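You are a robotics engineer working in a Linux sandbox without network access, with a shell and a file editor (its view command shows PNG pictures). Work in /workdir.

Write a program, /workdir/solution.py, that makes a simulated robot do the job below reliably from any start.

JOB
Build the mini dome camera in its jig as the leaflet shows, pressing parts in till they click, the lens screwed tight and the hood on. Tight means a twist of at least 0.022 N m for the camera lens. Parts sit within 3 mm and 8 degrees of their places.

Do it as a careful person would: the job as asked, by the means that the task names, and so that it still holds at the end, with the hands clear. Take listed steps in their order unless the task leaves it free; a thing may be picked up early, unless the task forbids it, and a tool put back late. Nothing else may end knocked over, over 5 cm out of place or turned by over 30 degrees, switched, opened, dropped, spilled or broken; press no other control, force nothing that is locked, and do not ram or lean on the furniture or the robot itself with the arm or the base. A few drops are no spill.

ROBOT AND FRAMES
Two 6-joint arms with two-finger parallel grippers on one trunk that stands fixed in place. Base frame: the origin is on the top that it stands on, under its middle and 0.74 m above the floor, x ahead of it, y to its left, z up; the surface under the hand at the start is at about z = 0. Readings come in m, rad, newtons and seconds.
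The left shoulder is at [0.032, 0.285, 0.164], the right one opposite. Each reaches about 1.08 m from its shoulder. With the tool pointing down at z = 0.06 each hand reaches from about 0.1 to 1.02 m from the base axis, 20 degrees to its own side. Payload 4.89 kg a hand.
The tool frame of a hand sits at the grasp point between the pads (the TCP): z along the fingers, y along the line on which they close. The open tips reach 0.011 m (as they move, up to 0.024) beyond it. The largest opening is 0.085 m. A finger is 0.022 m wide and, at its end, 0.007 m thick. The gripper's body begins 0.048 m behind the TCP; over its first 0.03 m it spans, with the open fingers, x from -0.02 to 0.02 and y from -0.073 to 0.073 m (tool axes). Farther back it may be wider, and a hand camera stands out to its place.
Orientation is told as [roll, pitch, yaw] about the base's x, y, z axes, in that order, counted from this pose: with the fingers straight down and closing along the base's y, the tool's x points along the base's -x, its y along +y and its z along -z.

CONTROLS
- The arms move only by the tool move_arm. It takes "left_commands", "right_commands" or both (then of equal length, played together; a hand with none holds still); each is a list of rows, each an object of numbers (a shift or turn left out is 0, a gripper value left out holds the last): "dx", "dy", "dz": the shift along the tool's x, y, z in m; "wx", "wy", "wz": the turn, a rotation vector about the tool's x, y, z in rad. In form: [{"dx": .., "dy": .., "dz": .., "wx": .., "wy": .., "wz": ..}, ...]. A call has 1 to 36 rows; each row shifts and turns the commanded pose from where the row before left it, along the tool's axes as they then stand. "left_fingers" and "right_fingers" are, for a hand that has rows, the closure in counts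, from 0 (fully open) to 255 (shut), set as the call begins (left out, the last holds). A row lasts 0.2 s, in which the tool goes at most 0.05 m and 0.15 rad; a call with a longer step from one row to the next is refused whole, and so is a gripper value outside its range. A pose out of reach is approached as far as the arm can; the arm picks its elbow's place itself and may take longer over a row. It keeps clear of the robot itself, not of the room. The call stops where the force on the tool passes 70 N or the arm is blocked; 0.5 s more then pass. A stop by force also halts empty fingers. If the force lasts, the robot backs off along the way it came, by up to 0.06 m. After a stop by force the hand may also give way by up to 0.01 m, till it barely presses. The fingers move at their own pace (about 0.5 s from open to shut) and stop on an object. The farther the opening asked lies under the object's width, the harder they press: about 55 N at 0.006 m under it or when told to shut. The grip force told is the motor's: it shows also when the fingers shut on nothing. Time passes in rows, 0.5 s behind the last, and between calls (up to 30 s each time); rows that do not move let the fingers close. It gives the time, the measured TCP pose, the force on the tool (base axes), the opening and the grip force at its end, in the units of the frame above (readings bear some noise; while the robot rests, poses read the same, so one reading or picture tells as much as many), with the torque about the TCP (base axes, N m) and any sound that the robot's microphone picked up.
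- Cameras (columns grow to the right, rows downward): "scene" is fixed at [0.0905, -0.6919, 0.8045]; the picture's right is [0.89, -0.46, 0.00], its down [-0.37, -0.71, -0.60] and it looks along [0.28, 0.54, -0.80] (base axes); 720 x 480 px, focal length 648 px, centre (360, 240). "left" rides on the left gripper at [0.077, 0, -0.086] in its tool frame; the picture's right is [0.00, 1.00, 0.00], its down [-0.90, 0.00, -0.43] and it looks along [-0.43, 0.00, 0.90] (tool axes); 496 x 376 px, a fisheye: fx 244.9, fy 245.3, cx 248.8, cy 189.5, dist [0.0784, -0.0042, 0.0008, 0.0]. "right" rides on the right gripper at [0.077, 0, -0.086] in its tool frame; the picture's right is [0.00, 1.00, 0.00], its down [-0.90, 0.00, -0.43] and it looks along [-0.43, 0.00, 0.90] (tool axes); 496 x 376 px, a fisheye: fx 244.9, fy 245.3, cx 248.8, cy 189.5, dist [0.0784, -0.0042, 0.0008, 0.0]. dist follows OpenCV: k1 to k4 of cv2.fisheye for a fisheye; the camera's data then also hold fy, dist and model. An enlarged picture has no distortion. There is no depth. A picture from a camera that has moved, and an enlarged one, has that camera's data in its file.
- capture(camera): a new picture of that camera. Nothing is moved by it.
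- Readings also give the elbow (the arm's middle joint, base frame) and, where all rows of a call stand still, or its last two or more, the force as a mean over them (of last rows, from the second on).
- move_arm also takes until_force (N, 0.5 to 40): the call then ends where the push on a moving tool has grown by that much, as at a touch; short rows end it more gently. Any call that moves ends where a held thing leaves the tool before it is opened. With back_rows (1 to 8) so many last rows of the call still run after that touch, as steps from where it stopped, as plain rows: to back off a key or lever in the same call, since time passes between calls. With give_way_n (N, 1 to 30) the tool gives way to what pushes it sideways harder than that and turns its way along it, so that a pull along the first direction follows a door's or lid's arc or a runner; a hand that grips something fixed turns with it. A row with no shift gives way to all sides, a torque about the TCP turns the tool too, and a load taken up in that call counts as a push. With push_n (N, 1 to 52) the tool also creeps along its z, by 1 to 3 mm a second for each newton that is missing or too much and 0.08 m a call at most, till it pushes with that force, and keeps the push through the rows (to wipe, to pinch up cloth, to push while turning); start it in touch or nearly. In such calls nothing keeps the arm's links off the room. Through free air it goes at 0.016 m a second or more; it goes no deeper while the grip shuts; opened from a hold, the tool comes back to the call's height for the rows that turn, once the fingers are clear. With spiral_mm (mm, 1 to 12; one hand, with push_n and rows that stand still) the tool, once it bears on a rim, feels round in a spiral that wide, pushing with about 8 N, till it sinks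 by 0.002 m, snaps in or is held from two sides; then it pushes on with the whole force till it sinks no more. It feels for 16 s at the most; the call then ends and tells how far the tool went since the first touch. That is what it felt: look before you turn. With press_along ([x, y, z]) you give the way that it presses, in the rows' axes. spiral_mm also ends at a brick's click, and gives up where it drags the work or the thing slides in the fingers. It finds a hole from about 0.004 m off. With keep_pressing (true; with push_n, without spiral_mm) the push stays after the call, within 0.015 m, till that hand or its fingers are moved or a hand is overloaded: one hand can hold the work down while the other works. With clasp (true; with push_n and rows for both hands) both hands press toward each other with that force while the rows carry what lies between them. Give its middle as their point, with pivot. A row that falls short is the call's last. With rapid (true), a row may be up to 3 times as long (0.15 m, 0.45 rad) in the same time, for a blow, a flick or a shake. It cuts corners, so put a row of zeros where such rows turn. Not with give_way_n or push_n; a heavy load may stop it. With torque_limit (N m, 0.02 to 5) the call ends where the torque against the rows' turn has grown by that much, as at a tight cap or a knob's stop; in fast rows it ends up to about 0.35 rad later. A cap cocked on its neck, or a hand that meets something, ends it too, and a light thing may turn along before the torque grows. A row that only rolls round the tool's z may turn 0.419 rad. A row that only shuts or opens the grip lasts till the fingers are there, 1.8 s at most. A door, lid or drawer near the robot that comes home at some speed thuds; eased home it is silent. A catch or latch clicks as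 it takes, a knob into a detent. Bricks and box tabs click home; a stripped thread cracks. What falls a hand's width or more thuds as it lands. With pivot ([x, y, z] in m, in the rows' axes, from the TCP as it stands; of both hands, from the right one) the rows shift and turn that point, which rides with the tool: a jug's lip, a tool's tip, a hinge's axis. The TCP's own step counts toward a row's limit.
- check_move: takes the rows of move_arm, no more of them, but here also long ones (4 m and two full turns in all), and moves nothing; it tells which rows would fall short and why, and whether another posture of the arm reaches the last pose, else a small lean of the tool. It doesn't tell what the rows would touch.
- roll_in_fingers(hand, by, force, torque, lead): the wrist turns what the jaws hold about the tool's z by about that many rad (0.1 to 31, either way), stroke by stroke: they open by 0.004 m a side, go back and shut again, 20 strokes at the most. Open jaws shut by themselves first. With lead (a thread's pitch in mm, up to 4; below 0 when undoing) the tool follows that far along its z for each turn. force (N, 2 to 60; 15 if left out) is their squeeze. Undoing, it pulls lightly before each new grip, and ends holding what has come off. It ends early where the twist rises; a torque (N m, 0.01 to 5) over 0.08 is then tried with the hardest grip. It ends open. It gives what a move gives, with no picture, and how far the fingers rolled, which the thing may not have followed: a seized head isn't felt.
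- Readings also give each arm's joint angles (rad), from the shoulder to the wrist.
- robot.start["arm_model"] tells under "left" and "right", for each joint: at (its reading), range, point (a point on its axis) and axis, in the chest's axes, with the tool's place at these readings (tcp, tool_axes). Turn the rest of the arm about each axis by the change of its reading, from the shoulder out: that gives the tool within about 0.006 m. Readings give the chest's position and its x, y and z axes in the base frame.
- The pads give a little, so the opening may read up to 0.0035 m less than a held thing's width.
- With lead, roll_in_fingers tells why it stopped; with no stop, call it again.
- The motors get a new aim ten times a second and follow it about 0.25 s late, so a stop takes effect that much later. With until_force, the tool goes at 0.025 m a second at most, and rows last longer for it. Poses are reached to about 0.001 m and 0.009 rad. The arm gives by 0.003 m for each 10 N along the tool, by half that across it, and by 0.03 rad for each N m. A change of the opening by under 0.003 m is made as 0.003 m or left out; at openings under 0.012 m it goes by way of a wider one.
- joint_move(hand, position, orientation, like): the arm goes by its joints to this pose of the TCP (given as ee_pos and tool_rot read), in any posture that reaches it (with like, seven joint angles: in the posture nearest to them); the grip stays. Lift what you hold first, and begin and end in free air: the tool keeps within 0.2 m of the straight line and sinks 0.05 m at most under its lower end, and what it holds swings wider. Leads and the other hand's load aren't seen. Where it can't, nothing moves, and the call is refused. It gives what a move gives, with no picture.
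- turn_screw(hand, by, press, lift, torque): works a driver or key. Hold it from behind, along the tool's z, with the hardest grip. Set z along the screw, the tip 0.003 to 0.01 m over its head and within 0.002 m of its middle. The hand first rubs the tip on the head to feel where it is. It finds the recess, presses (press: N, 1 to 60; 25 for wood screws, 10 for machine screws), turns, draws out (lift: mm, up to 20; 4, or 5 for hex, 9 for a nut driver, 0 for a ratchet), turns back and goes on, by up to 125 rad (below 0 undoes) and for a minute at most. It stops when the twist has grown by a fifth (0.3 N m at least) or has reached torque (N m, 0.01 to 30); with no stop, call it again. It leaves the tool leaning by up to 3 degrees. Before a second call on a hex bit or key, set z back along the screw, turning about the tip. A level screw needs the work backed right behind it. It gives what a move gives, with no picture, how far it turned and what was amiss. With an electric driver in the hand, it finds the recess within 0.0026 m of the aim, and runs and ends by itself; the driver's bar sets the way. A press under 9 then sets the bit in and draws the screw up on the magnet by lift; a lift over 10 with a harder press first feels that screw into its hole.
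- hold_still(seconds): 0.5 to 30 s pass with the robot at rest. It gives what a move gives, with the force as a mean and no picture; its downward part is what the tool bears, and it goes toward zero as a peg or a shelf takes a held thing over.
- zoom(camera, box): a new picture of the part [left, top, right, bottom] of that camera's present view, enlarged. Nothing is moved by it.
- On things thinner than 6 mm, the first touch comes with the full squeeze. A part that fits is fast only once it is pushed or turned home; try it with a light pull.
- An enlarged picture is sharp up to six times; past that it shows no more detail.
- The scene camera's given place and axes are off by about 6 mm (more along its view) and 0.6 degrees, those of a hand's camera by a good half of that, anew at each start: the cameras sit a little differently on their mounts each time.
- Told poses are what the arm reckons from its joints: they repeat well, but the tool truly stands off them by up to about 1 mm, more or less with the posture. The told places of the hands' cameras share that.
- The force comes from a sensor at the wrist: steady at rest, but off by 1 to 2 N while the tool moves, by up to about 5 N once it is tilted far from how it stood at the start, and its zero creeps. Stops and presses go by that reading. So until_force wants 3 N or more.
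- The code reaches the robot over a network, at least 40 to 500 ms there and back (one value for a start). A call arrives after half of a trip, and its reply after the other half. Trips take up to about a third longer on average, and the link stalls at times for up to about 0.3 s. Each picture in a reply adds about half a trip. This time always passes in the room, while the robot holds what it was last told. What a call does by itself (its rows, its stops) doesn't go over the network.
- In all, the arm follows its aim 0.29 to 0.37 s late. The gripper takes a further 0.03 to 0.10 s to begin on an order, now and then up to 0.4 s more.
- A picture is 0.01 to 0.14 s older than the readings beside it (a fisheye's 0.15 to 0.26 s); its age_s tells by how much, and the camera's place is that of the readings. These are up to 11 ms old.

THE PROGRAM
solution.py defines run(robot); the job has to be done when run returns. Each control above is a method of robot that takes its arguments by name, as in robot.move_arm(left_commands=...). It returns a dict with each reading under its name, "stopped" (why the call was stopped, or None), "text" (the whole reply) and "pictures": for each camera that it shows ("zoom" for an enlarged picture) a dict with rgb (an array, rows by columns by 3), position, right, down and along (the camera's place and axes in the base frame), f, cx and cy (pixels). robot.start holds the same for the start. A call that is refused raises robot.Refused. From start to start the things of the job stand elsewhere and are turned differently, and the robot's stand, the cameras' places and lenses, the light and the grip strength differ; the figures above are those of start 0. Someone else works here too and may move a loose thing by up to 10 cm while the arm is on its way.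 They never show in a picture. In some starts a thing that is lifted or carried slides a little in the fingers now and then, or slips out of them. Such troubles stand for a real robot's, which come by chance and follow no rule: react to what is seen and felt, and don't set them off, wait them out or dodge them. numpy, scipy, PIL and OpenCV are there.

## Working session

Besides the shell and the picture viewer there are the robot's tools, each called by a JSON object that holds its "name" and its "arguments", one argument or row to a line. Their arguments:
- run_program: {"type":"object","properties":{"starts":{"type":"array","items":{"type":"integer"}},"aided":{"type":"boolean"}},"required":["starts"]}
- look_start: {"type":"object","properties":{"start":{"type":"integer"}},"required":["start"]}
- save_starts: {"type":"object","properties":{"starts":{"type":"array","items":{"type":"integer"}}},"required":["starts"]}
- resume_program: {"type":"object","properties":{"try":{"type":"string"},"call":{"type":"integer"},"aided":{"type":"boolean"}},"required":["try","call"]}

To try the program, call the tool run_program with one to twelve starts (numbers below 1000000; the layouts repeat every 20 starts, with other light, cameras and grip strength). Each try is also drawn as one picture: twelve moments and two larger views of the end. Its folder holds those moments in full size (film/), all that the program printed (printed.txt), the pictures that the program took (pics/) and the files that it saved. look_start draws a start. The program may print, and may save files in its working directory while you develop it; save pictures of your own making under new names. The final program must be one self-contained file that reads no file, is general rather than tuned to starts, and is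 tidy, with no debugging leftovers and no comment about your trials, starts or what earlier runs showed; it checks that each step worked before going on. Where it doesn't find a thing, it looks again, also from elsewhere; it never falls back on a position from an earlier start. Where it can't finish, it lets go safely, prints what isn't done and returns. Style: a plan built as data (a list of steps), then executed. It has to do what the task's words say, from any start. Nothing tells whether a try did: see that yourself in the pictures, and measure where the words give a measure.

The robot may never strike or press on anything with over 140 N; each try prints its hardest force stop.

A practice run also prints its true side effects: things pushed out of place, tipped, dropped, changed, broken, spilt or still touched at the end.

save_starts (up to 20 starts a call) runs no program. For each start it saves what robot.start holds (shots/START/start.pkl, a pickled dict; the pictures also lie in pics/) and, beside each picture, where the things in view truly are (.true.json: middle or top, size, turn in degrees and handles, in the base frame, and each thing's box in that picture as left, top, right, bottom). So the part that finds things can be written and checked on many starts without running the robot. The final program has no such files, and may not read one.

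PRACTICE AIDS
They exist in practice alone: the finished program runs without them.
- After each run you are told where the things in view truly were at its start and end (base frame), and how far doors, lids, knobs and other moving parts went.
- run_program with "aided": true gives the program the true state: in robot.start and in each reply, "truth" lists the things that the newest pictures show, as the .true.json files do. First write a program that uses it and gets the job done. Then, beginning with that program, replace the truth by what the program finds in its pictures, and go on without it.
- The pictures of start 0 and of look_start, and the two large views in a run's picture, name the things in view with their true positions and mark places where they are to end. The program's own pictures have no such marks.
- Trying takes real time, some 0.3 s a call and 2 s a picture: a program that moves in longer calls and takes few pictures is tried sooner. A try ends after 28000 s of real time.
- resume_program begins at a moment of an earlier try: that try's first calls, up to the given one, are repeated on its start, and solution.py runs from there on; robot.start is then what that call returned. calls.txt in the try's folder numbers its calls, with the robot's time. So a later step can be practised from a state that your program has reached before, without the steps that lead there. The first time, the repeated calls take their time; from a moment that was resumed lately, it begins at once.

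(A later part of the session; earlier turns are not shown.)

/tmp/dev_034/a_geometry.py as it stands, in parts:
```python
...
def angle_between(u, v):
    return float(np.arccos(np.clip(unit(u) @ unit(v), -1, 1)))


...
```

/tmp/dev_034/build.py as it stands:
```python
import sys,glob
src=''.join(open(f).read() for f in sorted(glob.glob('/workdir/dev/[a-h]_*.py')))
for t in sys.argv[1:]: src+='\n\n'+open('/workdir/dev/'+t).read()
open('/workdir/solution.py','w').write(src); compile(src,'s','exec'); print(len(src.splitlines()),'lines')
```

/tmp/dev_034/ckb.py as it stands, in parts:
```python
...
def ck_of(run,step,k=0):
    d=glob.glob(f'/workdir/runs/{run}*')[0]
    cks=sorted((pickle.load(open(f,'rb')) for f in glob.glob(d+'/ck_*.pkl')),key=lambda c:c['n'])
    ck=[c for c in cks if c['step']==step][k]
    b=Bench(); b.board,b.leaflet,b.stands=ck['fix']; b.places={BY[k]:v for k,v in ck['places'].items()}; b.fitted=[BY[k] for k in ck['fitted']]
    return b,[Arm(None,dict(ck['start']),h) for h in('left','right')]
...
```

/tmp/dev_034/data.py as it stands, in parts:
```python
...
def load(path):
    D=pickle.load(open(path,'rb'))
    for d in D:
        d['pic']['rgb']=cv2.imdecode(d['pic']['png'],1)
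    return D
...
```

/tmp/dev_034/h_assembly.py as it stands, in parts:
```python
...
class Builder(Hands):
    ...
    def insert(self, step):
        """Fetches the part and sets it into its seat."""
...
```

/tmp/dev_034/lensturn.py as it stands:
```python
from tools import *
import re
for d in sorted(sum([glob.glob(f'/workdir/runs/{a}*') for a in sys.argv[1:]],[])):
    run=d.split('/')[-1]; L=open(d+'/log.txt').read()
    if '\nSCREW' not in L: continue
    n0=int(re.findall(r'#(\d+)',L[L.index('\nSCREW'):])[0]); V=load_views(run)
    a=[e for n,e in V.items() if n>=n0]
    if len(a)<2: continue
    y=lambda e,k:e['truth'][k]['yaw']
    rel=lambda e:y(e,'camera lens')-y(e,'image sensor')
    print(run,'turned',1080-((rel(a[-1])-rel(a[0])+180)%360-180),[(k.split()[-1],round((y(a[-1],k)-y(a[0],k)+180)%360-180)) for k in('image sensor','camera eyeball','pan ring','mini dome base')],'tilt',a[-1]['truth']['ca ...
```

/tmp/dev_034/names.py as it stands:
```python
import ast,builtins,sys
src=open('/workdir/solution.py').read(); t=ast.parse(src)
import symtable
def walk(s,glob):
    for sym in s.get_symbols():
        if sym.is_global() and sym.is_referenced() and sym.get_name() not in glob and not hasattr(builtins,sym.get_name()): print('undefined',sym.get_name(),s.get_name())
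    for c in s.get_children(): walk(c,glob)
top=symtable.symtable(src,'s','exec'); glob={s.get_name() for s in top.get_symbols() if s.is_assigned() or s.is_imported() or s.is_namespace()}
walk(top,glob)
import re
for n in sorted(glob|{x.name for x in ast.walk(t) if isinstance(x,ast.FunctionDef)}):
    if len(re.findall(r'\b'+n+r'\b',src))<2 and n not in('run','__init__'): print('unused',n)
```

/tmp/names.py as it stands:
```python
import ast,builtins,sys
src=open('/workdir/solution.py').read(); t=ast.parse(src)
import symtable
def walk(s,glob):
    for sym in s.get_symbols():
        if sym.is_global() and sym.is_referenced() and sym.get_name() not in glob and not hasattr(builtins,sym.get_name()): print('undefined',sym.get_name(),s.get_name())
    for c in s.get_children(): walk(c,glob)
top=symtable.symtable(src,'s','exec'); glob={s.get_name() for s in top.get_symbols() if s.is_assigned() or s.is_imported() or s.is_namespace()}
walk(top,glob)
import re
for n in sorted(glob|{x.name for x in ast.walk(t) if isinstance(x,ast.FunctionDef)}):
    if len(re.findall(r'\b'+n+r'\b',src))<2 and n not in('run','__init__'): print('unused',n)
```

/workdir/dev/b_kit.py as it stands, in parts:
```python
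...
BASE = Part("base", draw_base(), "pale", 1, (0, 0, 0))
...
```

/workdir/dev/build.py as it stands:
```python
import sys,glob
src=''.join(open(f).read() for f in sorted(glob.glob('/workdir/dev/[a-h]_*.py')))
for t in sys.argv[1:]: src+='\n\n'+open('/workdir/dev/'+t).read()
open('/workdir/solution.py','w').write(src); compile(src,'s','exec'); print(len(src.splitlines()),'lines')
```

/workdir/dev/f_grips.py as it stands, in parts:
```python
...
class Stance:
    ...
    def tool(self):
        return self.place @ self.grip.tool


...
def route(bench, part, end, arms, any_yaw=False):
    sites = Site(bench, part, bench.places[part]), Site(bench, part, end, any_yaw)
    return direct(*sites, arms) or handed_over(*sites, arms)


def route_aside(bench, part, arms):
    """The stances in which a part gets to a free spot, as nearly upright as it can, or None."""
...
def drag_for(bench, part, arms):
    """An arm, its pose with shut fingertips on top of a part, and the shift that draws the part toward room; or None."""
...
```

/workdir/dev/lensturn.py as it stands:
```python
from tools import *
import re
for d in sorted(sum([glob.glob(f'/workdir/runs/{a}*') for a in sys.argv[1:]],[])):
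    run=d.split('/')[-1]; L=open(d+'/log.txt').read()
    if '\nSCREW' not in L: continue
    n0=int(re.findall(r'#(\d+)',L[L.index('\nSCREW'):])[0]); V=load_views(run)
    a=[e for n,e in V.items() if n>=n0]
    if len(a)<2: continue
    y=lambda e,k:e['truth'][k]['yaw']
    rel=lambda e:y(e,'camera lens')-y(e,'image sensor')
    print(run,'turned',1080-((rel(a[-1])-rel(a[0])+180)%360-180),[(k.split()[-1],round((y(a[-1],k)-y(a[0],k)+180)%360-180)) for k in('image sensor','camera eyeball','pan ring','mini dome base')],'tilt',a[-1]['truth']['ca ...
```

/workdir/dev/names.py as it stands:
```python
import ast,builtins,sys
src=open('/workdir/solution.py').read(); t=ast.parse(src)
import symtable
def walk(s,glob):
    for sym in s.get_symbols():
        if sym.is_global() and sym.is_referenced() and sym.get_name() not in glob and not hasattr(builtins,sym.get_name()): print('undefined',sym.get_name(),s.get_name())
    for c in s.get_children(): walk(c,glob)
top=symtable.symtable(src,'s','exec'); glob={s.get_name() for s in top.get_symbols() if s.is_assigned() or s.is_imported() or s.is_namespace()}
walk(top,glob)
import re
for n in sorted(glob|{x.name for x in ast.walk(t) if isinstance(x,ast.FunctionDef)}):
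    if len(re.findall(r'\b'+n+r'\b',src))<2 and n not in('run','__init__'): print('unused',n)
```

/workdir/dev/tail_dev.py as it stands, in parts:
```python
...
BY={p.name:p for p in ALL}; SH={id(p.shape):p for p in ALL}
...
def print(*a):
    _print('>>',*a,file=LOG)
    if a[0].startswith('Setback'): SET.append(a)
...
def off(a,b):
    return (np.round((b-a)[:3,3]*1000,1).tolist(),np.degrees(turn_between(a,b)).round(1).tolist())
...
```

```bash
cd /workdir/dev; cat g_job.py
```

```text
# ---------------------------------------------------------------- looking for parts

CLEAR = 0.11          # hands and what they hold travel above this height
STAND_OFF = 0.085     # a hand looks from this far back before it takes a part
SURVEYS = (           # for each look over the bench: the hands' x, the left hand's stops in y, the right hand's
    (0.42, (0.36, 0.15), (-0.48, -0.27, -0.06)),
    (0.46, (0.66, 0.46, 0.26, 0.05), (-0.68, -0.38, -0.16)),
    (0.57, (0.55, 0.33, 0.11), (-0.55, -0.33, -0.11)),
)


class Setback(Exception):
    """A step went wrong and has to be begun again."""


def backed(tool, by):
    return tool @ pose(-by * Z)


class Scout:
    """Moves the hands over the bench and finds things with their cameras."""

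    def __init__(self, robot):
        self.readings = dict(robot.start, clicks=0)
        self.arms = [Arm(robot, self.readings, side) for side in ("left", "right")]
        self.bench = Bench()
        self.surveys = cycle(SURVEYS)

    def check_grip(self, arm):
        part = arm.part
        if part and not arm.gripping:
            self.bench.last_seen[part] = apply(arm.tool @ arm.hold, part.shape.middle) * [1, 1, 0]
            self.bench.fumbles[arm.grip.pinch] += 1
            arm.part = None
            raise Setback(f"the {part.name} slipped out of the fingers")

    def travel(self, arm, goal, opening=None):
        """Goes up, across and down, over the parts and clear of the leaflet and the shoulders."""
        points = hand_points(round(arm.opening, 2))
        if arm.part:
            points = np.vstack([points, apply(arm.hold, arm.part.shape.corners)])
        for height in np.arange(CLEAR, 0.35, 0.04):
            ends = [shifted(end, max(0.0, height - apply(end, points)[:, 2].min()) * Z) for end in (arm.tool, goal)]
            way = arm.way([*ends, goal])
            way[1:-1] = [shifted(tool, arm.outward(tool)) for tool in way[1:-1]]
            if self.bench.leaflet is None or all(self.bench.behind_leaflet(apply(tool, points)).max() < -4 * MM for tool in way):
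                break
        arrived = arm.follow(way, opening=opening)
        self.check_grip(arm)
        if not arrived:
            arm.blocked.append(goal)
            raise Setback(f"the {arm.side} arm didn't get through")

    def park(self, arm):
        spot = tool_down([0.5, 0.36 * arm.sign, 0.6])
        if distance(arm.tool, spot) > 0.02:
            self.travel(arm, spot)

    def lead(self, arm):
        """Gives one arm the bench to itself."""
        self.park(self.arms[arm is self.arms[0]])

    def survey(self):
        """For each arm, pictures of its half of the bench; each time from other places."""
        x, *stops = next(self.surveys)
        views = {arm: [] for arm in self.arms}
        for arm, line in zip(self.arms, stops):
            self.lead(arm)
            for y in line:
                self.travel(arm, tool_down([x, y, 0.36]), WIDE_OPEN)
                views[arm] += [arm.look([x + ahead, y, 0], 0.135) for ahead in (-0.17, 0.03)]
        return views

    def set_up(self):
        """Finds the base and the parts, and learns how each hand's camera sits."""
        views = self.survey()
        for arm in self.arms:
            arm.board_colour = board_colour([view.rgb for view in views[arm]])
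            for view in views[arm]:
                view.board_colour = arm.board_colour
        everything = sum(views.values(), [])
        base, _ = self.bench.find_base(everything)
        if base is None:
            raise Setback("the base is nowhere to be seen")
        for arm in self.arms[::-1]:
            base = self.calibrate(arm, base)
            for view in views[arm]:
                view.camera = view.told @ arm.mount
        self.bench.places[BASE] = base
        self.bench.find_fixtures(everything)
        for thorough in (False, True):
            for parts in LOOK_ALIKES:
                self.bench.spot(parts, everything, thorough)

    def calibrate(self, arm, base):
        self.lead(arm)
        middle, views = base[:3, 3], []
        level = min(np.arange(-1.5, 1.5, 0.1), key=lambda yaw: strain(arm, tool_down(middle + 0.2 * Z, yaw)))
        for height, yaw, radius in ((0.29, 0, 0.1), (0.117, -2, 0.075), (0.117, 0, 0.075), (0.117, 2, 0.075)):
            self.travel(arm, tool_down(middle + height * Z, level + yaw))
            views.append(arm.look(middle, radius))
        mount, base, support = fit_mount(views, base)
        if support < 0.62:
            raise Setback(f"the {arm.side} camera doesn't show the base clearly")
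        arm.mount = mount
        return base

    def viewpoints(self, arm, point, back, along):
        """Two tool poses from which the arm's camera sees a point from different sides, best along a direction."""
        options, chosen = [], []
        for lean, way, yaw in product((0, 0.25, 0.5), circle(1, 0, count=8), np.arange(-2.5, 3, 0.5)):
            tool = backed(pose(point, turn(lean * way) @ tool_down(point, yaw)[:3, :3]), back)
            points = apply(tool, hand_points(WIDE_OPEN))
            if (lean or way[0] == 1) and points[:, 2].min() > 0.095 and self.bench.behind_leaflet(points).max() < -0.015:
                options.append((tool, unit(apply(tool, arm.camera_on_tool[:3, 3]) - point)))
        for _ in range(2):
            costs = [(abs(angle_between(sight, Z) - 0.5) + 0.1 * tool[0, 0] + 0.2 * angle_between(tool[:3, 2], -Z)
                      + sum(2 * max(0.0, 0.8 - angle_between(sight, before)) for _, before in chosen)
                      + 1.5 * (1 - abs(sight @ along)), (tool, sight)) for tool, sight in options]
            view = cheapest(costs, lambda option: (strain(arm, option[0]), option))[1]
            chosen += [view] if view else []
        return [tool for tool, _ in chosen]

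    def views_of(self, point, radius, arm=None, back=0.115, along=np.zeros(3)):
        arm = arm or self.arms[int(point[1] < self.bench.places[BASE][1, 3] + 0.02)]
        self.lead(arm)
        views = []
        for tool in self.viewpoints(arm, point, back, along):
            self.travel(arm, tool, WIDE_OPEN)
            views.append(arm.look(point, radius))
        return views

    def identify(self, part, point):
        """Looks closely at a point, and notes the exact pose of the part, or of a look-alike, that lies there."""
        bench = self.bench
        kin = [each for parts in LOOK_ALIKES if part in parts for each in parts if each not in bench.fitted]
        here = {each: bench.places[each] for each in kin
                if each in bench.places and np.linalg.norm(bench.middle(each) - point) < each.shape.radius}
        for each in here:
            bench.lose(each)
        axis = here[part][:3, 2] * [1, 1, 0] if part is MICROPHONE and here else np.zeros(3)
        views = self.views_of(point, part.shape.radius + 0.025, along=axis)
        fits = {part: bench.fit(part, views, point, True, here.get(part))}
        if fits[part][1] < SURE:
            fits.update({each: bench.fit(each, views, point, True, here.get(each)) for each in kin if each is not part})
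        winner = max(fits, key=lambda each: fits[each][1] + 0.05 * (each is part))
        if fits[winner][1] > FOUND:
            if winner in bench.places:
                bench.last_seen[part] = bench.middle(winner)
            bench.places[winner] = bench.level_off(winner, fits[winner][0])

    def search(self, part):
        """Looks for a part round where it was last or else all over the bench, and closely at what resembles it."""
        bench = self.bench
        kin = [each for parts in LOOK_ALIKES if part in parts for each in parts if each not in bench.fitted]
        if part in bench.last_seen:
            views, doubles = self.views_of(bench.last_seen.pop(part), 0.14, back=0.28), []
        else:
            views, doubles = sum(self.survey().values(), []), [bench.middle(each) for each in kin if each in bench.places]
        bench.spot(kin, views, True)
        points = [bench.middle(part)] if part in bench.places else []
        for point in [*points, *bench.clues_to(part, views)[:4], *doubles]:
            self.identify(part, point)
            if part in bench.places:
                return
        bench.last_seen.pop(part, None)

    def locate(self, part):
        """Finds a loose part's exact pose."""
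        if part in self.bench.places:
            self.identify(part, self.bench.middle(part))
        for _ in range(2):
            if part not in self.bench.places:
                self.search(part)
        if part not in self.bench.places:
            raise Setback(f"the {part.name} is nowhere to be seen")


# ---------------------------------------------------------------- handling parts

class Hands(Scout):
    """Takes parts, passes them on and sets them down."""

    def close_on(self, stance, part):
        """From just behind a stance, moves in, a little deeper after a fumble, and shuts the fingers on the part."""
        arm, grip = stance.arm, stance.grip
        tool = backed(stance.tool, -0.5 * MM * min(2, self.bench.fumbles[grip.pinch]))
        near = backed(tool, 12 * MM)
        if arm.feel_to(near, 8):
            arm.settle(near)
            arm.feel_to(tool)
        if distance(arm.tool, tool) < 2.5 * MM:
            arm.grip_lightly(grip.width)
            if arm.gripping and -4.8 * MM < arm.opening - grip.width < 2 * MM:
                hold = inverse(arm.tool) @ stance.place
                arm.part, arm.grip, arm.hold = part, grip, shifted(hold, (inverse(grip.tool) - hold)[1, 3] * Y)
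                return
            self.bench.fumbles[grip.pinch] += 1
        else:
            arm.blocked.append(tool)
        self.withdraw(arm, grip.openings[1])
        raise Setback(f"the fingers didn't get round the {part.name}")

    def withdraw(self, arm, opening):
        arm.set_opening(opening)
        arm.part = None
        arm.play([{"dz": -0.016}] * 4)

    def take(self, stance, part):
        arm, bench = stance.arm, self.bench
        self.lead(arm)
        self.travel(arm, backed(stance.tool, STAND_OFF), stance.grip.openings[1])
        view = arm.look(bench.middle(part), part.shape.radius + 0.02)
        place, merit = match(part.shape, [stance.place], lattice(3 * MM, 0.5 * MM), [view], UNMOVED, bench.bodies(without=[part]))
        if merit < GLIMPSED:
            raise Setback(f"the {part.name} isn't where it was")
        self.close_on(Stance(arm, stance.grip, place), part)
        del bench.places[part]
        bench.lifted.add(part)
        arm.move(shifted(arm.tool, 0.04 * Z), stride=0.008)
        self.check_grip(arm)

    def check_hold(self, arm):
        """Looks how the part sits in the fingers: as it was taken, or plainly slid or swung."""
        part, shape = arm.part, arm.part.shape
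        view = arm.look(apply(arm.tool @ arm.hold, shape.middle), shape.radius + 0.02).relative_to(arm.tool)
        self.check_grip(arm)
        steady = refine(shape, arm.hold, [view], (1.5 * MM, 0.4 * MM, 0.7 * MM, 0.01, 0.015, 0.01), 2 * MM)
        pads = pose((tip_length(arm.opening) - 3 * MM) * Z)
        swung = [pads @ spin(angle, Y) @ inverse(pads) @ arm.hold for angle in np.arange(-0.45, 0.46, 0.09)]
        down = unit(-arm.tool[2, :3] * [1, 0, 1])
        slides = np.array([by * down + aside * np.cross(down, Y) for by in np.arange(-6, 10, 0.5) for aside in (-0.6, 0, 0.6)])
        slid, merit = match(shape, swung, slides * MM, [view], (MM, 0.4 * MM, MM, 0.02, 0.1, 0.02))
        moved = view.project(apply(slid, shape.corners)) - view.project(apply(steady[0], shape.corners))
        shows = np.linalg.norm(moved, axis=1).max() * view.pixel_size(slid[:3, 3]) > MM
        arm.hold = slid if shows and merit > max(0.65, steady[1] + 0.07) else steady[0]

    def hand_over(self, give, receive):
        giver, taker, part = give.arm, receive.arm, give.arm.part
        self.travel(giver, give.place @ inverse(giver.hold))
        self.travel(taker, backed(receive.tool, 0.06), receive.grip.openings[1])
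        self.check_hold(giver)
        place = giver.tool @ giver.hold
        view = taker.look(apply(place, part.shape.middle), part.shape.radius + 0.02)
        view.bodies.append(giver.fingers)
        spreads, slides = (MM, MM, MM, 0.02, 0.02, 0.02), np.outer(np.arange(-3, 6, 0.5) * MM, giver.tool[:3, 2])
        seen, _ = best([refine(part.shape, place, [view], spreads, 2.5 * MM), match(part.shape, [place], slides, [view], spreads)])
        self.close_on(Stance(taker, receive.grip, seen @ inverse(give.place) @ receive.place), part)
        self.withdraw(giver, give.grip.openings[1])
        self.park(giver)

    def set_down(self, arm, tool):
        """Lowers what the hand holds until it rests, with the tool at about this pose, and lets go."""
        self.travel(arm, shifted(tool, 15 * MM * Z))
        arm.feel_to(shifted(tool, -3 * MM * Z), 4)
        self.bench.places[arm.part] = arm.tool @ arm.hold
        self.withdraw(arm, arm.grip.openings[1])

    def free_hands(self):
        """Sets whatever is still in a hand on a free spot."""
        for arm in self.arms:
            self.check_grip(arm)
            if arm.part:
                self.lead(arm)
                spot, shape = self.bench.free_spot(arm.part), arm.part.shape
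                lowest = max(tip_length(arm.opening), apply(arm.hold, shape.corners)[:, 2].max())
                offset = apply(arm.hold, shape.middle) * [1, 1, 0] + lowest * Z
                tools = [tool_down(spot, yaw) @ pose(-offset) for yaw in np.arange(-1.5, 1.6, 0.5)]
                self.set_down(arm, min(tools, key=lambda tool: strain(arm, tool)))

    def pick_up(self, part, stances):
        """Gets the part into the hand of the last of a route's stances, and gives that stance."""
        self.take(stances[0], part)
        if len(stances) > 2:
            self.hand_over(*stances[1:3])
        return stances[-1]

    def drag(self, arm, tool, shift):
        self.lead(arm)
        self.travel(arm, shifted(tool, 15 * MM * Z), 0)
        arm.feel_to(shifted(tool, -3 * MM * Z), 4)
        arm.feel_to(shifted(arm.tool, shift - 0.7 * MM * Z), 12)
        arm.move(shifted(arm.tool, 0.04 * Z))

    def set_aside(self, part):
        """Moves a part whose pose is known to a free spot, or else drags it a bit; tells whether there is a way to."""
        bench = self.bench
        if stances := route_aside(bench, part, self.arms):
            put = self.pick_up(part, stances)
            self.set_down(put.arm, put.place @ inverse(put.arm.hold))
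        elif drag := drag_for(bench, part, self.arms):
            self.drag(*drag)
            bench.lose(part)
        else:
            return False
        return True

    def fetch(self, part, end):
        """Gets the part into the hand that can set it at the end; gives the stance in which to do so."""
        self.locate(part)
        for other in list(self.bench.lying_on(part)):
            self.locate(other)
            if other in self.bench.lying_on(part) and self.set_aside(other):
                self.locate(part)
        stances = route(self.bench, part, end, self.arms)
        if (not stances or angle_between(stances[-1].tool[:3, 2], -Z) > 0.3) and self.set_aside(part):
            self.locate(part)
            stances = route(self.bench, part, end, self.arms)
        if not stances:
            raise Setback(f"no grip on the {part.name} is free")
        return self.pick_up(part, stances)
```

```bash
cd /workdir/dev; cat h_assembly.py; cat tail_dev.py tail_drop.py ckb.py
```

```text
# ---------------------------------------------------------------- building the camera

ATTEMPTS = 8          # at each step
TIGHT = 0.022         # the twist on the lens, in N m


@dataclass(frozen=True)
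class Step:
    """How a part goes in. Heights are in mm above its seat."""
    part: Part
    then: tuple           # the Builder's methods that check it and make it fast
    clear: float          # above this height it can touch nothing
    mouth: float          # here it enters what guides it
    inside: float = 2.3   # below this height it has surely done so
    drop: float = 0.0     # it is let go here, as the fingers can't follow it farther
    push: float = 0.0     # the force, in N, with which it is pushed home in the grip
    clicks: bool = True
    thumb: tuple = ()     # the height, and the opening, at which fingertips can press on it


class Gauge:
    """Tells the twist on a thread from the wrist's noisy readings, against those of easy turning."""

    def __init__(self, idle):
        self.easy, self.readings = list(idle), list(idle)

    def twists(self, count):
        return np.array(self.readings[-count:]) - np.mean(self.easy[-30:])

    @property
    def resists(self):
        return self.twists(2).max() > 0.6 * TIGHT

    @property
    def tight(self):
        """Whether the twist has been high enough for a while and rises steeply, or for a long while."""
        return self.twists(8 if self.twists(2).mean() > 2 * TIGHT else 16).mean() > TIGHT

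    def note(self, reading):
        if not self.resists:
            self.easy.append(reading)
        self.readings.append(reading)


class Builder(Hands):
    """Fits parts to the base."""

    def __init__(self, robot):
        super().__init__(robot)
        self.fitter = None      # the arm that set the last part in
        self.clicks_due = 0     # clicks, less pops, that are heard if all that is fitted holds

    @property
    def clicked(self):
        return self.readings["clicks"] >= self.clicks_due

    def check_base(self, arm):
        """Looks where exactly the base stands, as seen from this hand in this posture."""
        bench = self.bench
        mark = CIRCUIT_BOARD if CIRCUIT_BOARD in bench.fitted and arm.part is not HOOD else BASE
        view = arm.look(bench.middle(mark), mark.shape.radius + 5 * MM)
        held = [(arm.part.shape, arm.tool @ arm.hold)] if arm.part else []
        fits = [refine(mark.shape, bench.places[mark] @ spin(yaw), [view], UNMOVED, 2.5 * MM, bench.bodies(without=[mark]) + held)
                for yaw in ([0] if mark is BASE else [0, -0.06, 0.06, -0.12, 0.12])]
        place, _ = best([(fits[0][0], 1.06 * fits[0][1]), *fits[1:]])
        change = place @ inverse(bench.places[mark])
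        for part in bench.fitted:
            bench.places[part] = change @ bench.places[part]

    def press(self, arm, most, lowest, till_click=True):
        """Presses down ever harder till it clicks or the tool is as low, or the force as high, as it may be; then eases off."""
        for _ in range(16):
            if (till_click and self.clicked) or arm.load[2] > most - 1.5 or arm.tool[2, 3] < lowest:
                break
            arm.bear(min(most, arm.load[2] + 6))
        for _ in range(4):
            if arm.load[2] > 4 or np.linalg.norm(arm.load[:2]) > 3:
                arm.bear(1)

    def insert(self, step):
        """Fetches the part and sets it into its seat."""
        part, bench = step.part, self.bench
        lift = pose((step.drop + 1.1) * MM * Z) if step.drop else np.eye(4)
        stance = self.fetch(part, bench.places[BASE] @ part.seat @ lift)
        arm, seat = stance.arm, inverse(bench.places[BASE]) @ stance.place @ inverse(lift)

        def tool_at(height):
            return shifted(bench.places[BASE] @ seat, height * MM * Z) @ inverse(arm.hold)

        def height():
            return (arm.tool @ arm.hold - bench.places[BASE] @ seat)[2, 3] / MM

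        def inside(margin=0.0):
            return height() < step.inside + margin or (step.clicks and self.clicked)

        self.clicks_due = self.readings["clicks"] + step.clicks
        if step.push > 5:
            arm.set_opening(arm.grip.width - FIRM)
        self.travel(arm, tool_at(step.clear + 12))
        for _ in range(3):
            self.check_hold(arm)
            self.check_base(arm)
            arm.move(tool_at(step.clear + 10))
            if arm.feel_to(tool_at(step.mouth + 2), 4):
                arm.settle(tool_at(step.mouth + 2))
                arm.feel_to(tool_at(step.drop or -2), 4)
            self.check_grip(arm)
            if step.push and not inside():
                arm.feel_round()
            if inside(0.6):
                break
            arm.move(shifted(arm.tool, (step.clear + 12 - height()) * MM * Z), stride=0.008)
        else:
            raise Setback(f"the {part.name} doesn't go into its seat")
        if step.push:
            self.press(arm, step.push, tool_at(-3)[2, 3], step.clicks)
        self.withdraw(arm, arm.grip.openings[1])
        self.fitter, bench.places[part] = arm, bench.places[BASE] @ seat
        bench.fitted.append(part)
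        for each in self.arms:
            each.blocked.clear()

    def inspect(self, step):
        """Looks whether the part lies in its seat; if not, it counts as loose again."""
        part, bench = step.part, self.bench
        seat, others = bench.places[part], bench.bodies(without=[part])
        views = self.views_of(bench.middle(part), max(0.03, part.shape.radius + 0.012), self.fitter)
        seated = refine(part.shape, seat, views, (MM, MM, MM, 0.015, 0.015, 0.1), 2 * MM, others)
        guesses = [pose(seat[:3, 3], rotation) for rotation in [seat[:3, :3], *leaning_turns(seat[:3, :3], (0.1, 0.3))]]
        astray, merit = match(part.shape, guesses, lattice(8 * MM, MM, np.arange(0, step.mouth + 4, 2) * MM), views, RESTING, others)
        place, merit = best([seated, (astray, merit - 0.06)])
        lean = angle_between(place[:3, 2], Z)
        rise = (place - seat)[2, 3] + lean * part.shape.radius
        if merit < GLIMPSED or distance(place, seat) > 2.5 * MM or lean > 0.06 or rise > 2.9 * MM:
            bench.fitted.remove(part)
            bench.places[part] = place
            raise Setback(f"the {part.name} doesn't lie in its seat")

    def over_axis(self, arm, point, opening, yaws):
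        """The upright tool pose, at the easiest of some yaws, that has the fingertips at a point."""
        return min((tool_down(point + tip_length(opening) * Z, yaw) for yaw in yaws), key=lambda tool: strain(arm, tool))

    def click(self, step):
        """Presses the part home till it clicks, or else has twice borne the whole force and shows in its seat."""
        for _ in range(2):
            if not self.clicked:
                pressed = self.thumb(step)
                if not self.clicked:
                    self.inspect(step)
                    if not pressed:
                        raise Setback(f"the fingertips didn't get onto the {step.part.name}")

    def thumb(self, step):
        """Presses on the part with the fingertips; tells whether they met it at the height that is due."""
        arm, (height, opening) = self.fitter, MM * np.array(step.thumb)
        yaws = turn_between(np.eye(4), self.bench.places[BASE])[2] + np.pi / 4 * np.array([-3, -1, 1, 3])
        tool = self.over_axis(arm, apply(self.bench.places[step.part], height * Z), opening, yaws)
        self.lead(arm)
        self.travel(arm, shifted(tool, 45 * MM * Z), opening)
        if arm.feel_to(shifted(tool, 5 * MM * Z)):
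            arm.settle(shifted(tool, 5 * MM * Z))
            arm.feel_to(shifted(tool, -2 * MM * Z), 4)
        met = distance(arm.tool, tool) < 3 * MM
        if met:
            self.press(arm, 52, tool[2, 3] - 4 * MM)
        arm.play([{"dz": -0.018}] * 3)
        return met

    def stroke(self, arm, gauge, push):
        """Turns what the fingers hold bit by bit, more slowly once it resists, till it is tight or the stroke ends."""
        turned = 0.0
        arm.bear(push)
        while turned < 1.35 and not gauge.tight:
            roll = 0.035 if gauge.resists else 0.138
            arm.bear(push, roll)
            gauge.note(arm.twist)
            turned += roll

    def screw(self, step):
        """Turns the lens in with a light grip, bearing on it so that the base doesn't turn along."""
        arm, width = self.fitter, step.part.pinches[0].width * MM
        level = self.over_axis(arm, apply(self.bench.places[step.part], 5.3 * MM * Z), width, np.arange(-1.5, 1.6, 0.25))
        start, loose = level @ spin(-0.7), width + 8 * MM
        self.travel(arm, shifted(start, 20 * MM * Z), loose)
        self.check_base(arm)
        start[:2, 3] = self.bench.places[step.part][:2, 3]
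        arm.feel_to(shifted(start, 3 * MM * Z))
        gauge = Gauge(arm.twists_at_rest(20))
        for number in range(24):
            arm.settle(shifted(start, 2 * MM * Z))
            arm.feel_to(start)
            arm.set_opening(width - 2.5 * MM)
            if not arm.gripping:
                break
            self.stroke(arm, gauge, push=7 if number else 0)
            if gauge.tight:
                break
            arm.set_opening(loose)
            start[:2, 3] = arm.tool[:2, 3]
            arm.move(shifted(arm.tool, 3 * MM * Z), shifted(start, 3 * MM * Z))
        self.withdraw(arm, loose)
        if not gauge.tight:
            raise Setback(f"the {step.part.name} doesn't get tight")

    def square_up(self, _):
        """Sets the base straight in its jig, by closing the fingers loosely round its gland."""
        arm, board = self.fitter, self.bench.board
        yaws = turn_between(np.eye(4), board)[2] + np.array([0, np.pi])
        tool = self.over_axis(arm, self.bench.places[BASE][:3, 3] + board[:3, :3] @ [69 * MM, 0, 1.8 * MM], 10 * MM, yaws)
        self.travel(arm, shifted(tool, 20 * MM * Z), 32 * MM)
        arm.feel_to(tool)
        if distance(arm.tool, tool) < 2 * MM:
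            for opening in (22, 16, 10):
                arm.set_opening(opening * MM)
        self.withdraw(arm, 32 * MM)

    def carry_out(self, step):
        self.free_hands()
        if BASE not in self.bench.places:
            self.set_up()
        if step.part not in self.bench.fitted:
            self.insert(step)
        for action in step.then:
            getattr(self, action)(step)

    def clear_away(self):
        self.free_hands()
        for arm in self.arms:
            self.park(arm)


PLAN = [
    Step(RING, ("inspect",), clear=8.5, mouth=8.5, inside=12, drop=8.5, clicks=False),
    Step(CIRCUIT_BOARD, ("inspect", "click"), clear=17, mouth=12, push=6, thumb=(1.9, 22)),
    Step(MICROPHONE, ("click",), clear=5, mouth=4, push=18, thumb=(14.1, 0)),
    Step(SPEAKER, ("click",), clear=5, mouth=4, push=18, thumb=(13.2, 0)),
    Step(POWER_MODULE, ("click",), clear=6, mouth=5, push=18, thumb=(17.1, 0)),
    Step(PAN_RING, ("click",), clear=8, mouth=5, inside=3, push=18, thumb=(6, 0)),
    Step(EYEBALL, ("click",), clear=20, mouth=8.2, inside=5, push=18, thumb=(28.8, 0)),
    Step(SENSOR, ("click",), clear=7, mouth=6, inside=4, push=18, thumb=(16.9, 0)),
    Step(LAMP, ("inspect", "click"), clear=11, mouth=11, inside=9, drop=1.8, push=4, clicks=False, thumb=(10.9, 0)),
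    Step(LENS, ("inspect", "screw", "click"), clear=5, mouth=5, inside=3.2, drop=2.3, clicks=False, thumb=(15.6, 0)),
    Step(LINER, ("inspect", "click"), clear=50, mouth=25, inside=20, push=8, clicks=False, thumb=(50.3, 0)),
    Step(HOOD, ("click", "square_up"), clear=69, mouth=6, push=32, thumb=(37, 64)),
]


def persist(action, robot):
    """Begins an action again after each setback; tells whether it came to its end."""
    for _ in range(ATTEMPTS):
        try:
            action()
            return True
        except (Setback, robot.Refused) as setback:
            print(f"Setback: {setback}.")
    return False


def run(robot):
    builder = Builder(robot)
    for number, step in enumerate(PLAN):
        if not persist(lambda: builder.carry_out(step), robot):
            print("Not done:", ", ".join(later.part.name for later in PLAN[number:]))
            break
        print(f"The {step.part.name} is in.")
    persist(builder.clear_away, robot)
import pickle,json,os,time
ALL=[BASE,RING,CIRCUIT_BOARD,MICROPHONE,SPEAKER,POWER_MODULE,PAN_RING,EYEBALL,SENSOR,LAMP,LENS,LINER,HOOD]
NAME={BASE:'mini dome base',RING:'sealing ring',CIRCUIT_BOARD:'round circuit board',MICROPHONE:'microphone',SPEAKER:'speaker',POWER_MODULE:'power module',PAN_RING:'pan ring',EYEBALL:'camera eyeball',SENSOR:'image sensor',LAMP:'infrared lamp ring',LENS:'camera lens',LINER:'dome liner',HOOD:'mini dome hood'}
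BY={p.name:p for p in ALL}; SH={id(p.shape):p for p in ALL}
LOG=open('log.txt','w',buffering=1); _print=print
SET=[]; LIMIT=[3000,9]
def print(*a):
    _print('>>',*a,file=LOG)
    if a[0].startswith('Setback'): SET.append(a)
def log(*a): _print(*a,file=LOG)
class Spy:
    n=0; truth={}
    def __init__(s,robot): s.r=robot; s.start=robot.start; s.Refused=robot.Refused
    def __getattr__(s,name):
        def f(**k):
            Spy.n+=1; r=getattr(s.r,name)(**k)
            if r.get('clock',0)>s.start['clock']+LIMIT[0] or len(SET)>LIMIT[1]: raise KeyboardInterrupt
            for t in r.get('truth',[]): Spy.truth[t['name']]=t
            if name=='zoom':
                if 'heard' in r['text']: log('  zoom heard',[l for l in r['text'].splitlines() if 'heard' in l])
            else:
                side='left' if 'left_commands' in k or k.get('hand')=='left' else 'right' if 'right_commands' in k else Spy.side
                Spy.side=side
                o={a:(np.round(b,3).tolist() if not isinstance(b,(str,bool)) else b) for a,b in k.items() if 'commands' not in a}
                extra=[l for l in r['text'].splitlines() if not l.startswith(('left','right','chest','clock','truth','head'))]
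                extra=' | '.join(extra).replace('the force on the tool changed by as much as was asked; the commanded pose now lies on the row\'s line, as far along as the tool got','touch').replace('; the commanded pose is now the measured one','')
                o=' '.join(f"{a.replace(side+'_','')}={b}" for a,b in o.items() if a not in('press_along','hand'))
                log(f"  #{Spy.n} {r['clock']:.0f}s {name[:4]} {side[0]} {len(k.get(side+'_commands',[]))} {o} p{np.round(np.array(r[side+'_ee_pos'])*1000,1).tolist()} F{np.round(r[side+'_contact_force'],1).tolist()} Tz{r[side+'_ft_torque'][2]} w{r[side+'_grip_width']*1000:.1f} g{r[side+'_gripper_force']:.0f}",('|| '+extra) if extra else '')
            return r
        return f
def overlay(view,bodies,gamma=0.7):
    im=(255*(view.rgb/255.)**gamma).astype(np.uint8)
    for k,(s,p) in enumerate(bodies):
        try: pts,pix,nr=view.edges_of(s,p,120,[b for j,b in enumerate(bodies) if j!=k])
        except Exception: continue
        for q in pix: cv2.circle(im,tuple(int(round((a-0.5)*16)) for a in q),12,[(0,255,0),(255,0,255),(255,255,0),(0,255,255)][k%4],-1,cv2.LINE_AA,4)
    return im[::-1,::-1]
PENDING=[]; _look=Arm.look; os.makedirs('ov',exist_ok=True); H=[]; VIEWS=open('views.pkl','wb')
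def flush():
    h=H[0]
    while PENDING:
        n,v,tools=PENDING.pop(0)
        bodies=[(a.part.shape,t@a.hold) for a,t in zip(h.arms,tools) if a.part][:1]+[(p.shape,pl) for p,pl in h.bench.places.items() if v.sees(pl[:3,3],-100)]
        cv2.imwrite(f'ov/{n:04d}.jpg',overlay(v,bodies)[...,::-1],[1,90])
def look(self,*a):
    v=_look(self,*a); h=H[0]; PENDING.append((Spy.n,v,[x.tool for x in h.arms])); log(f'  #{Spy.n} look {self.side}')
    pickle.dump(dict(n=Spy.n,side=self.side,told=v.told,mount=self.mount,f=v.focal,c=v.centre,png=cv2.imencode('.jpg',v.rgb,[1,97,cv2.IMWRITE_JPEG_SAMPLING_FACTOR,cv2.IMWRITE_JPEG_SAMPLING_FACTOR_444])[1],colour=self.board_colour,tool=self.tool,opening=self.opening,point=a[0],
        held=self.part and (self.part.name,self.hold),places={p.name:x for p,x in h.bench.places.items()},fitted=[p.name for p in h.bench.fitted],truth=dict(Spy.truth)),VIEWS); VIEWS.flush()
    return v
Arm.look=look
def off(a,b):
    return (np.round((b-a)[:3,3]*1000,1).tolist(),np.degrees(turn_between(a,b)).round(1).tolist())
def tr(p):
    t=Spy.truth.get(NAME[p]); return t and (np.round(np.array(t['centre'])*1000,1).tolist(),t.get('yaw'),t.get('tilt'))
STAGE=['']
def spy_on(name):
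    f=globals()[name]
    def g(shape,first,*a,**k):
        STAGE.append(name)
        try: r=f(shape,first,*a,**k)
        finally: STAGE.pop()
        if STAGE[-1] in('take','check_hold','hand_over','inspect') and r[0] is not None:
            ref=first if name=='refine' else first[len(first)//2 if STAGE[-1]=='check_hold' else 0]; c=pose(shape.middle)
            log(f'   {STAGE[-1]} {name} {SH[id(shape)].name}',*off(ref@c,r[0]@c),round(r[1],2))
        return r
    globals()[name]=g
spy_on('refine'); spy_on('match')
_fm=fit_mount
def fit_mount(*a):
    r=_fm(*a); log('   mount',*off(np.eye(4),r[0]),'base',*off(np.eye(4),r[1]),round(r[2],2)); return r
_fit=Bench.fit
def fit(self,part,*a):
    STAGE.append('fit')
    try: r=_fit(self,part,*a)
    finally: STAGE.pop()
    if STAGE[-1]=='identify': log('   fit',part.name,r[0] is not None and (np.round(apply(r[0],part.shape.middle)*1000,1).tolist(),r[0][:3,2].round(2).tolist()),round(r[1],2),'truth',tr(part))
    return r
Bench.fit=fit
def wrap(cls,name):
    f=getattr(cls,name)
    def g(self,*a,**k):
        if name not in('check_hold','check_base'): log(name.upper(),*[getattr(x,'part',x).name for x in a if isinstance(x,(Part,Step))],*[f'{x.arm.side} w{x.grip.width*1000:.0f} c{x.grip.cost:.1f} tilt{np.degrees(angle_between(x.tool[:3,2],-Z)):.0f}' for x in a if isinstance(x,Stance)])
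        STAGE.append(name); b0=self.bench.places.get(BASE)
        try: return f(self,*a,**k)
        finally:
            STAGE.pop(); flush()
            if name=='check_base': log('   check_base',*off(b0,self.bench.places[BASE]))
            if name=='set_up': log('   missing',[p.name for p in ALL if p not in self.bench.places])
    setattr(cls,name,g)
for n_ in('set_up','identify','search','take','check_hold','hand_over','set_down','drag','check_base','insert','inspect','click','screw','square_up'): wrap(Builder,n_)
def save(h,tag):
    b=h.bench
    pickle.dump(dict(n=Spy.n,places={p.name:v for p,v in b.places.items()},fitted=[p.name for p in b.fitted],fix=(b.board,b.leaflet,b.stands),start=h.start0,readings={k:v for k,v in h.readings.items() if k!='pictures'},
      last={p.name:v for p,v in b.last_seen.items()},due=h.clicks_due,fitter=h.fitter and h.fitter.side,step=tag,
      arms=[(a.mount,a.board_colour,a.part and a.part.name,a.hold,a.grip and (a.grip.pinch.width,a.grip.tool)) for a in h.arms]),open(f'ck_{Spy.n}.pkl','wb')); log('CHECKPOINT',tag,Spy.n)
_carry=Builder.carry_out
def carry_out(self,step):
    if BASE in self.bench.places: save(self,step.part.name)
    _carry(self,step)
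    if Spy.truth: log('   TRUE',step.part.name,tr(step.part),'base',tr(BASE))
Builder.carry_out=carry_out
_B=Builder
def Builder(robot):
    global PLAN
    spy=robot
    if robot.start['clock']>0:
        ck=pickle.load(open(open('/workdir/dev/resume.txt').read().strip(),'rb')); now=robot.start; spy.start=ck['start']; h=_B(spy); b=h.bench; Spy.n=ck['n']
        h.readings.update(ck['readings']); h.readings.update({k:v for k,v in now.items() if k.startswith(('left_','right_'))})
        b.places={BY[k]:v for k,v in ck['places'].items()}; b.fitted=[BY[k] for k in ck['fitted']]; b.board,b.leaflet,b.stands=ck['fix']; b.last_seen={BY[k]:v for k,v in ck['last'].items()}
        h.clicks_due=ck['due']; h.fitter=ck['fitter'] and h.arms[ck['fitter']=='right']; next(h.surveys)
        for a,(m,c,p,ho,g) in zip(h.arms,ck['arms']): a.mount,a.board_colour,a.part,a.hold,a.grip=m,c,p and BY[p],ho,g and Grip(Pinch((0,0,0),Y,g[0],2),g[1])
        del PLAN[:[s.part.name for s in PLAN].index(ck['step'])]
    else: h=_B(spy)
    h.start0=dict(spy.start); H.append(h); return h
_run=run
def run(robot):
    import traceback
    try: _run(Spy(robot))
    except KeyboardInterrupt: _print('WATCHDOG')
    except Exception: log(traceback.format_exc()); _print('CRASH')
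    _print(*[l[3:].strip() for l in open('log.txt') if l.startswith('>>') and not l.endswith('is in.\n')],'fitted',len(H[0].bench.fitted)-1)
START=int(os.getcwd().split('start')[-1]); RNG=np.random.default_rng(START)
DROPS=[]
if 300<=START<400:
    DROPS=[p for k,p in enumerate(ALL[1:]) if k%3==START%3]; LIMIT[:]=3300,12
_hold=_B.check_hold
def check_hold(self,arm):
    if STAGE[-1]=='insert' and arm.part in DROPS:
        DROPS.remove(arm.part); a=RNG.uniform(0,7); r=RNG.uniform(.012,.05)
        d=(self.bench.places[BASE][:3,3]+[r*np.cos(a),r*np.sin(a),0]-apply(arm.tool@arm.hold,arm.part.shape.middle))*[1,1,0]
        arm.move(shifted(arm.tool,.02*Z),shifted(arm.tool,d+.02*Z)); log('DROP',arm.part.name); arm.set_opening(arm.grip.openings[1]+.004)
    return _hold(self,arm)
_B.check_hold=check_hold
import sys; sys.path.insert(0,'/workdir/dev')
from tools import *
def ck_of(run,step,k=0):
    d=glob.glob(f'/workdir/runs/{run}*')[0]
    cks=sorted((pickle.load(open(f,'rb')) for f in glob.glob(d+'/ck_*.pkl')),key=lambda c:c['n'])
    ck=[c for c in cks if c['step']==step][k]
    b=Bench(); b.board,b.leaflet,b.stands=ck['fix']; b.places={BY[k]:v for k,v in ck['places'].items()}; b.fitted=[BY[k] for k in ck['fitted']]
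    return b,[Arm(None,dict(ck['start']),h) for h in('left','right')]
if __name__=='__main__':
  for run in ('032_start204','032_start232','028_start200'):
    b,arms=ck_of(run,'circuit board'); p=CIRCUIT_BOARD
    print(run,off(np.eye(4),b.places[p]),off(np.eye(4),b.places[BASE]),off(np.eye(4),b.leaflet))
    b.places[p]=b.level_off(p,b.places[p])
    s,e=Site(b,p,b.places[p]),Site(b,p,b.places[BASE]@p.seat)
    for g in grips_on(p):
        t=np.degrees(angle_between(g.tool[:3,2],-Z))
        if t<16 and g.cost<0.6:
            print(f'w{g.width*1000:.0f} c{g.cost:.1f} t{t:.0f}',[(round(s.stance(a,g)[0],2),round(e.stance(a,g)[0],2)) for a in arms],'crowd',round(s.known[g][0][0],2),round(e.known[g][0][0],2))
```

```bash
cd /workdir/dev; export OMP_NUM_THREADS=1 OPENBLAS_NUM_THREADS=1
cat > /tmp/t1.py <<'E'
import sys; sys.path.insert(0,'/workdir/dev')
from ckb import *
import time
for run,step in (('034_start301','power module'),('034_start302','microphone'),('034_start305','microphone'),('034_start303','lens'),('034_start309','sealing ring'),('034_start313',None)):
    d=glob.glob(f'/workdir/runs/{run}*')[0]
    cks=sorted((pickle.load(open(f,'rb')) for f in glob.glob(d+'/ck_*.pkl')),key=lambda c:c['n'])
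    step=cks[-1]['step']
    b,arms=ck_of(run,step,-1); p=BY[step]
    if p not in b.places: print(run,step,'not placed'); continue
    print(run,step,off(b.places[BASE],b.places[p]))
    t=time.time(); r=route(b,p,b.places[BASE]@p.seat,arms); 
    f=lambda r: r and [f'{x.arm.side} w{x.grip.width*1000:.0f} c{x.grip.cost:.1f} tilt{np.degrees(angle_between(x.tool[:3,2],-Z)):.0f}' for x in r]
    print(' route',f(r),round(time.time()-t,1))
    if not r:
        t=time.time(); r=route_aside(b,p,arms); print(' aside',f(r),round(time.time()-t,1))
    if not r:
        t=time.time(); r=drag_for(b,p,arms); print(' drag',r and (r[0].side,r[2]),round(time.time()-t,1))
E
python3 /tmp/t1.py; python3 lensturn.py 034 2>&1 | tail -20 | cut -c1-200
```

```text
034_start301 power module ([51.9, -122.1, 17.2], [1.9, 180.0, 0.0])
 route ['right w6 c1.4 tilt30', 'right w6 c1.4 tilt72', 'left w6 c0.1 tilt72', 'left w6 c0.1 tilt7'] 2.3
034_start302 microphone ([18.7, -31.7, 20.1], [-86.1, 56.9, 86.6])
 route None 4.2
 aside None 9.9
 drag ('right', array([ 0.02309699, -0.00956709,  0.        ])) 0.0
034_start305 microphone ([33.9, -15.8, 19.3], [-20.2, 73.1, 26.0])
 route None 3.0
 aside None 7.6
 drag None 0.7
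034_start303 lens ([97.2, -100.1, 8.6], [-126.0, 3.9, 126.0])
 route ['right w11 c1.8 tilt7', 'right w11 c1.8 tilt49', 'left w17 c0.1 tilt49', 'left w17 c0.1 tilt0'] 14.3
034_start309 sealing ring ([13.0, -19.6, 13.7], [14.6, 6.2, 22.1])
 route None 2.5
 aside ['right w5 c2.5 tilt16', 'right w5 c2.5 tilt0'] 1.5
034_start313 power module ([21.7, -18.0, 18.4], [65.0, -16.7, -28.0])
 route ['left w20 c2.5 tilt36', 'left w20 c2.5 tilt30'] 0.1
034_start255 turned 1080.0 [('sensor', -3), ('eyeball', -3), ('ring', -3), ('base', -1)] tilt 0 0 {'foot_top_z': [0.074, 0.09]}
034_start259 turned 1079.0 [('sensor', -5), ('eyeball', -5), ('ring', -4), ('base', 0)] tilt 0 0 {'foot_top_z': [0.074, 0.09]}
```

```bash
cd /workdir/dev; export OMP_NUM_THREADS=1 OPENBLAS_NUM_THREADS=1; python3 build.py; python3 names.py; wc ../solution.py; tail -5 ../solution.py; cp -r /workdir/dev /tmp/dev_035; df -h /workdir | tail -1; free -m | head -2
```

```text
1875 lines
 1875 11407 94955 ../solution.py
        if not persist(lambda: builder.carry_out(step), robot):
            print("Not done:", ", ".join(later.part.name for later in PLAN[number:]))
            break
        print(f"The {step.part.name} is in.")
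    persist(builder.clear_away, robot)
/dev/vda        252G  4.4G   77G   6% /
               total        used        free      shared  buff/cache   available
Mem:            3984         370        3312          13         533        3614
```

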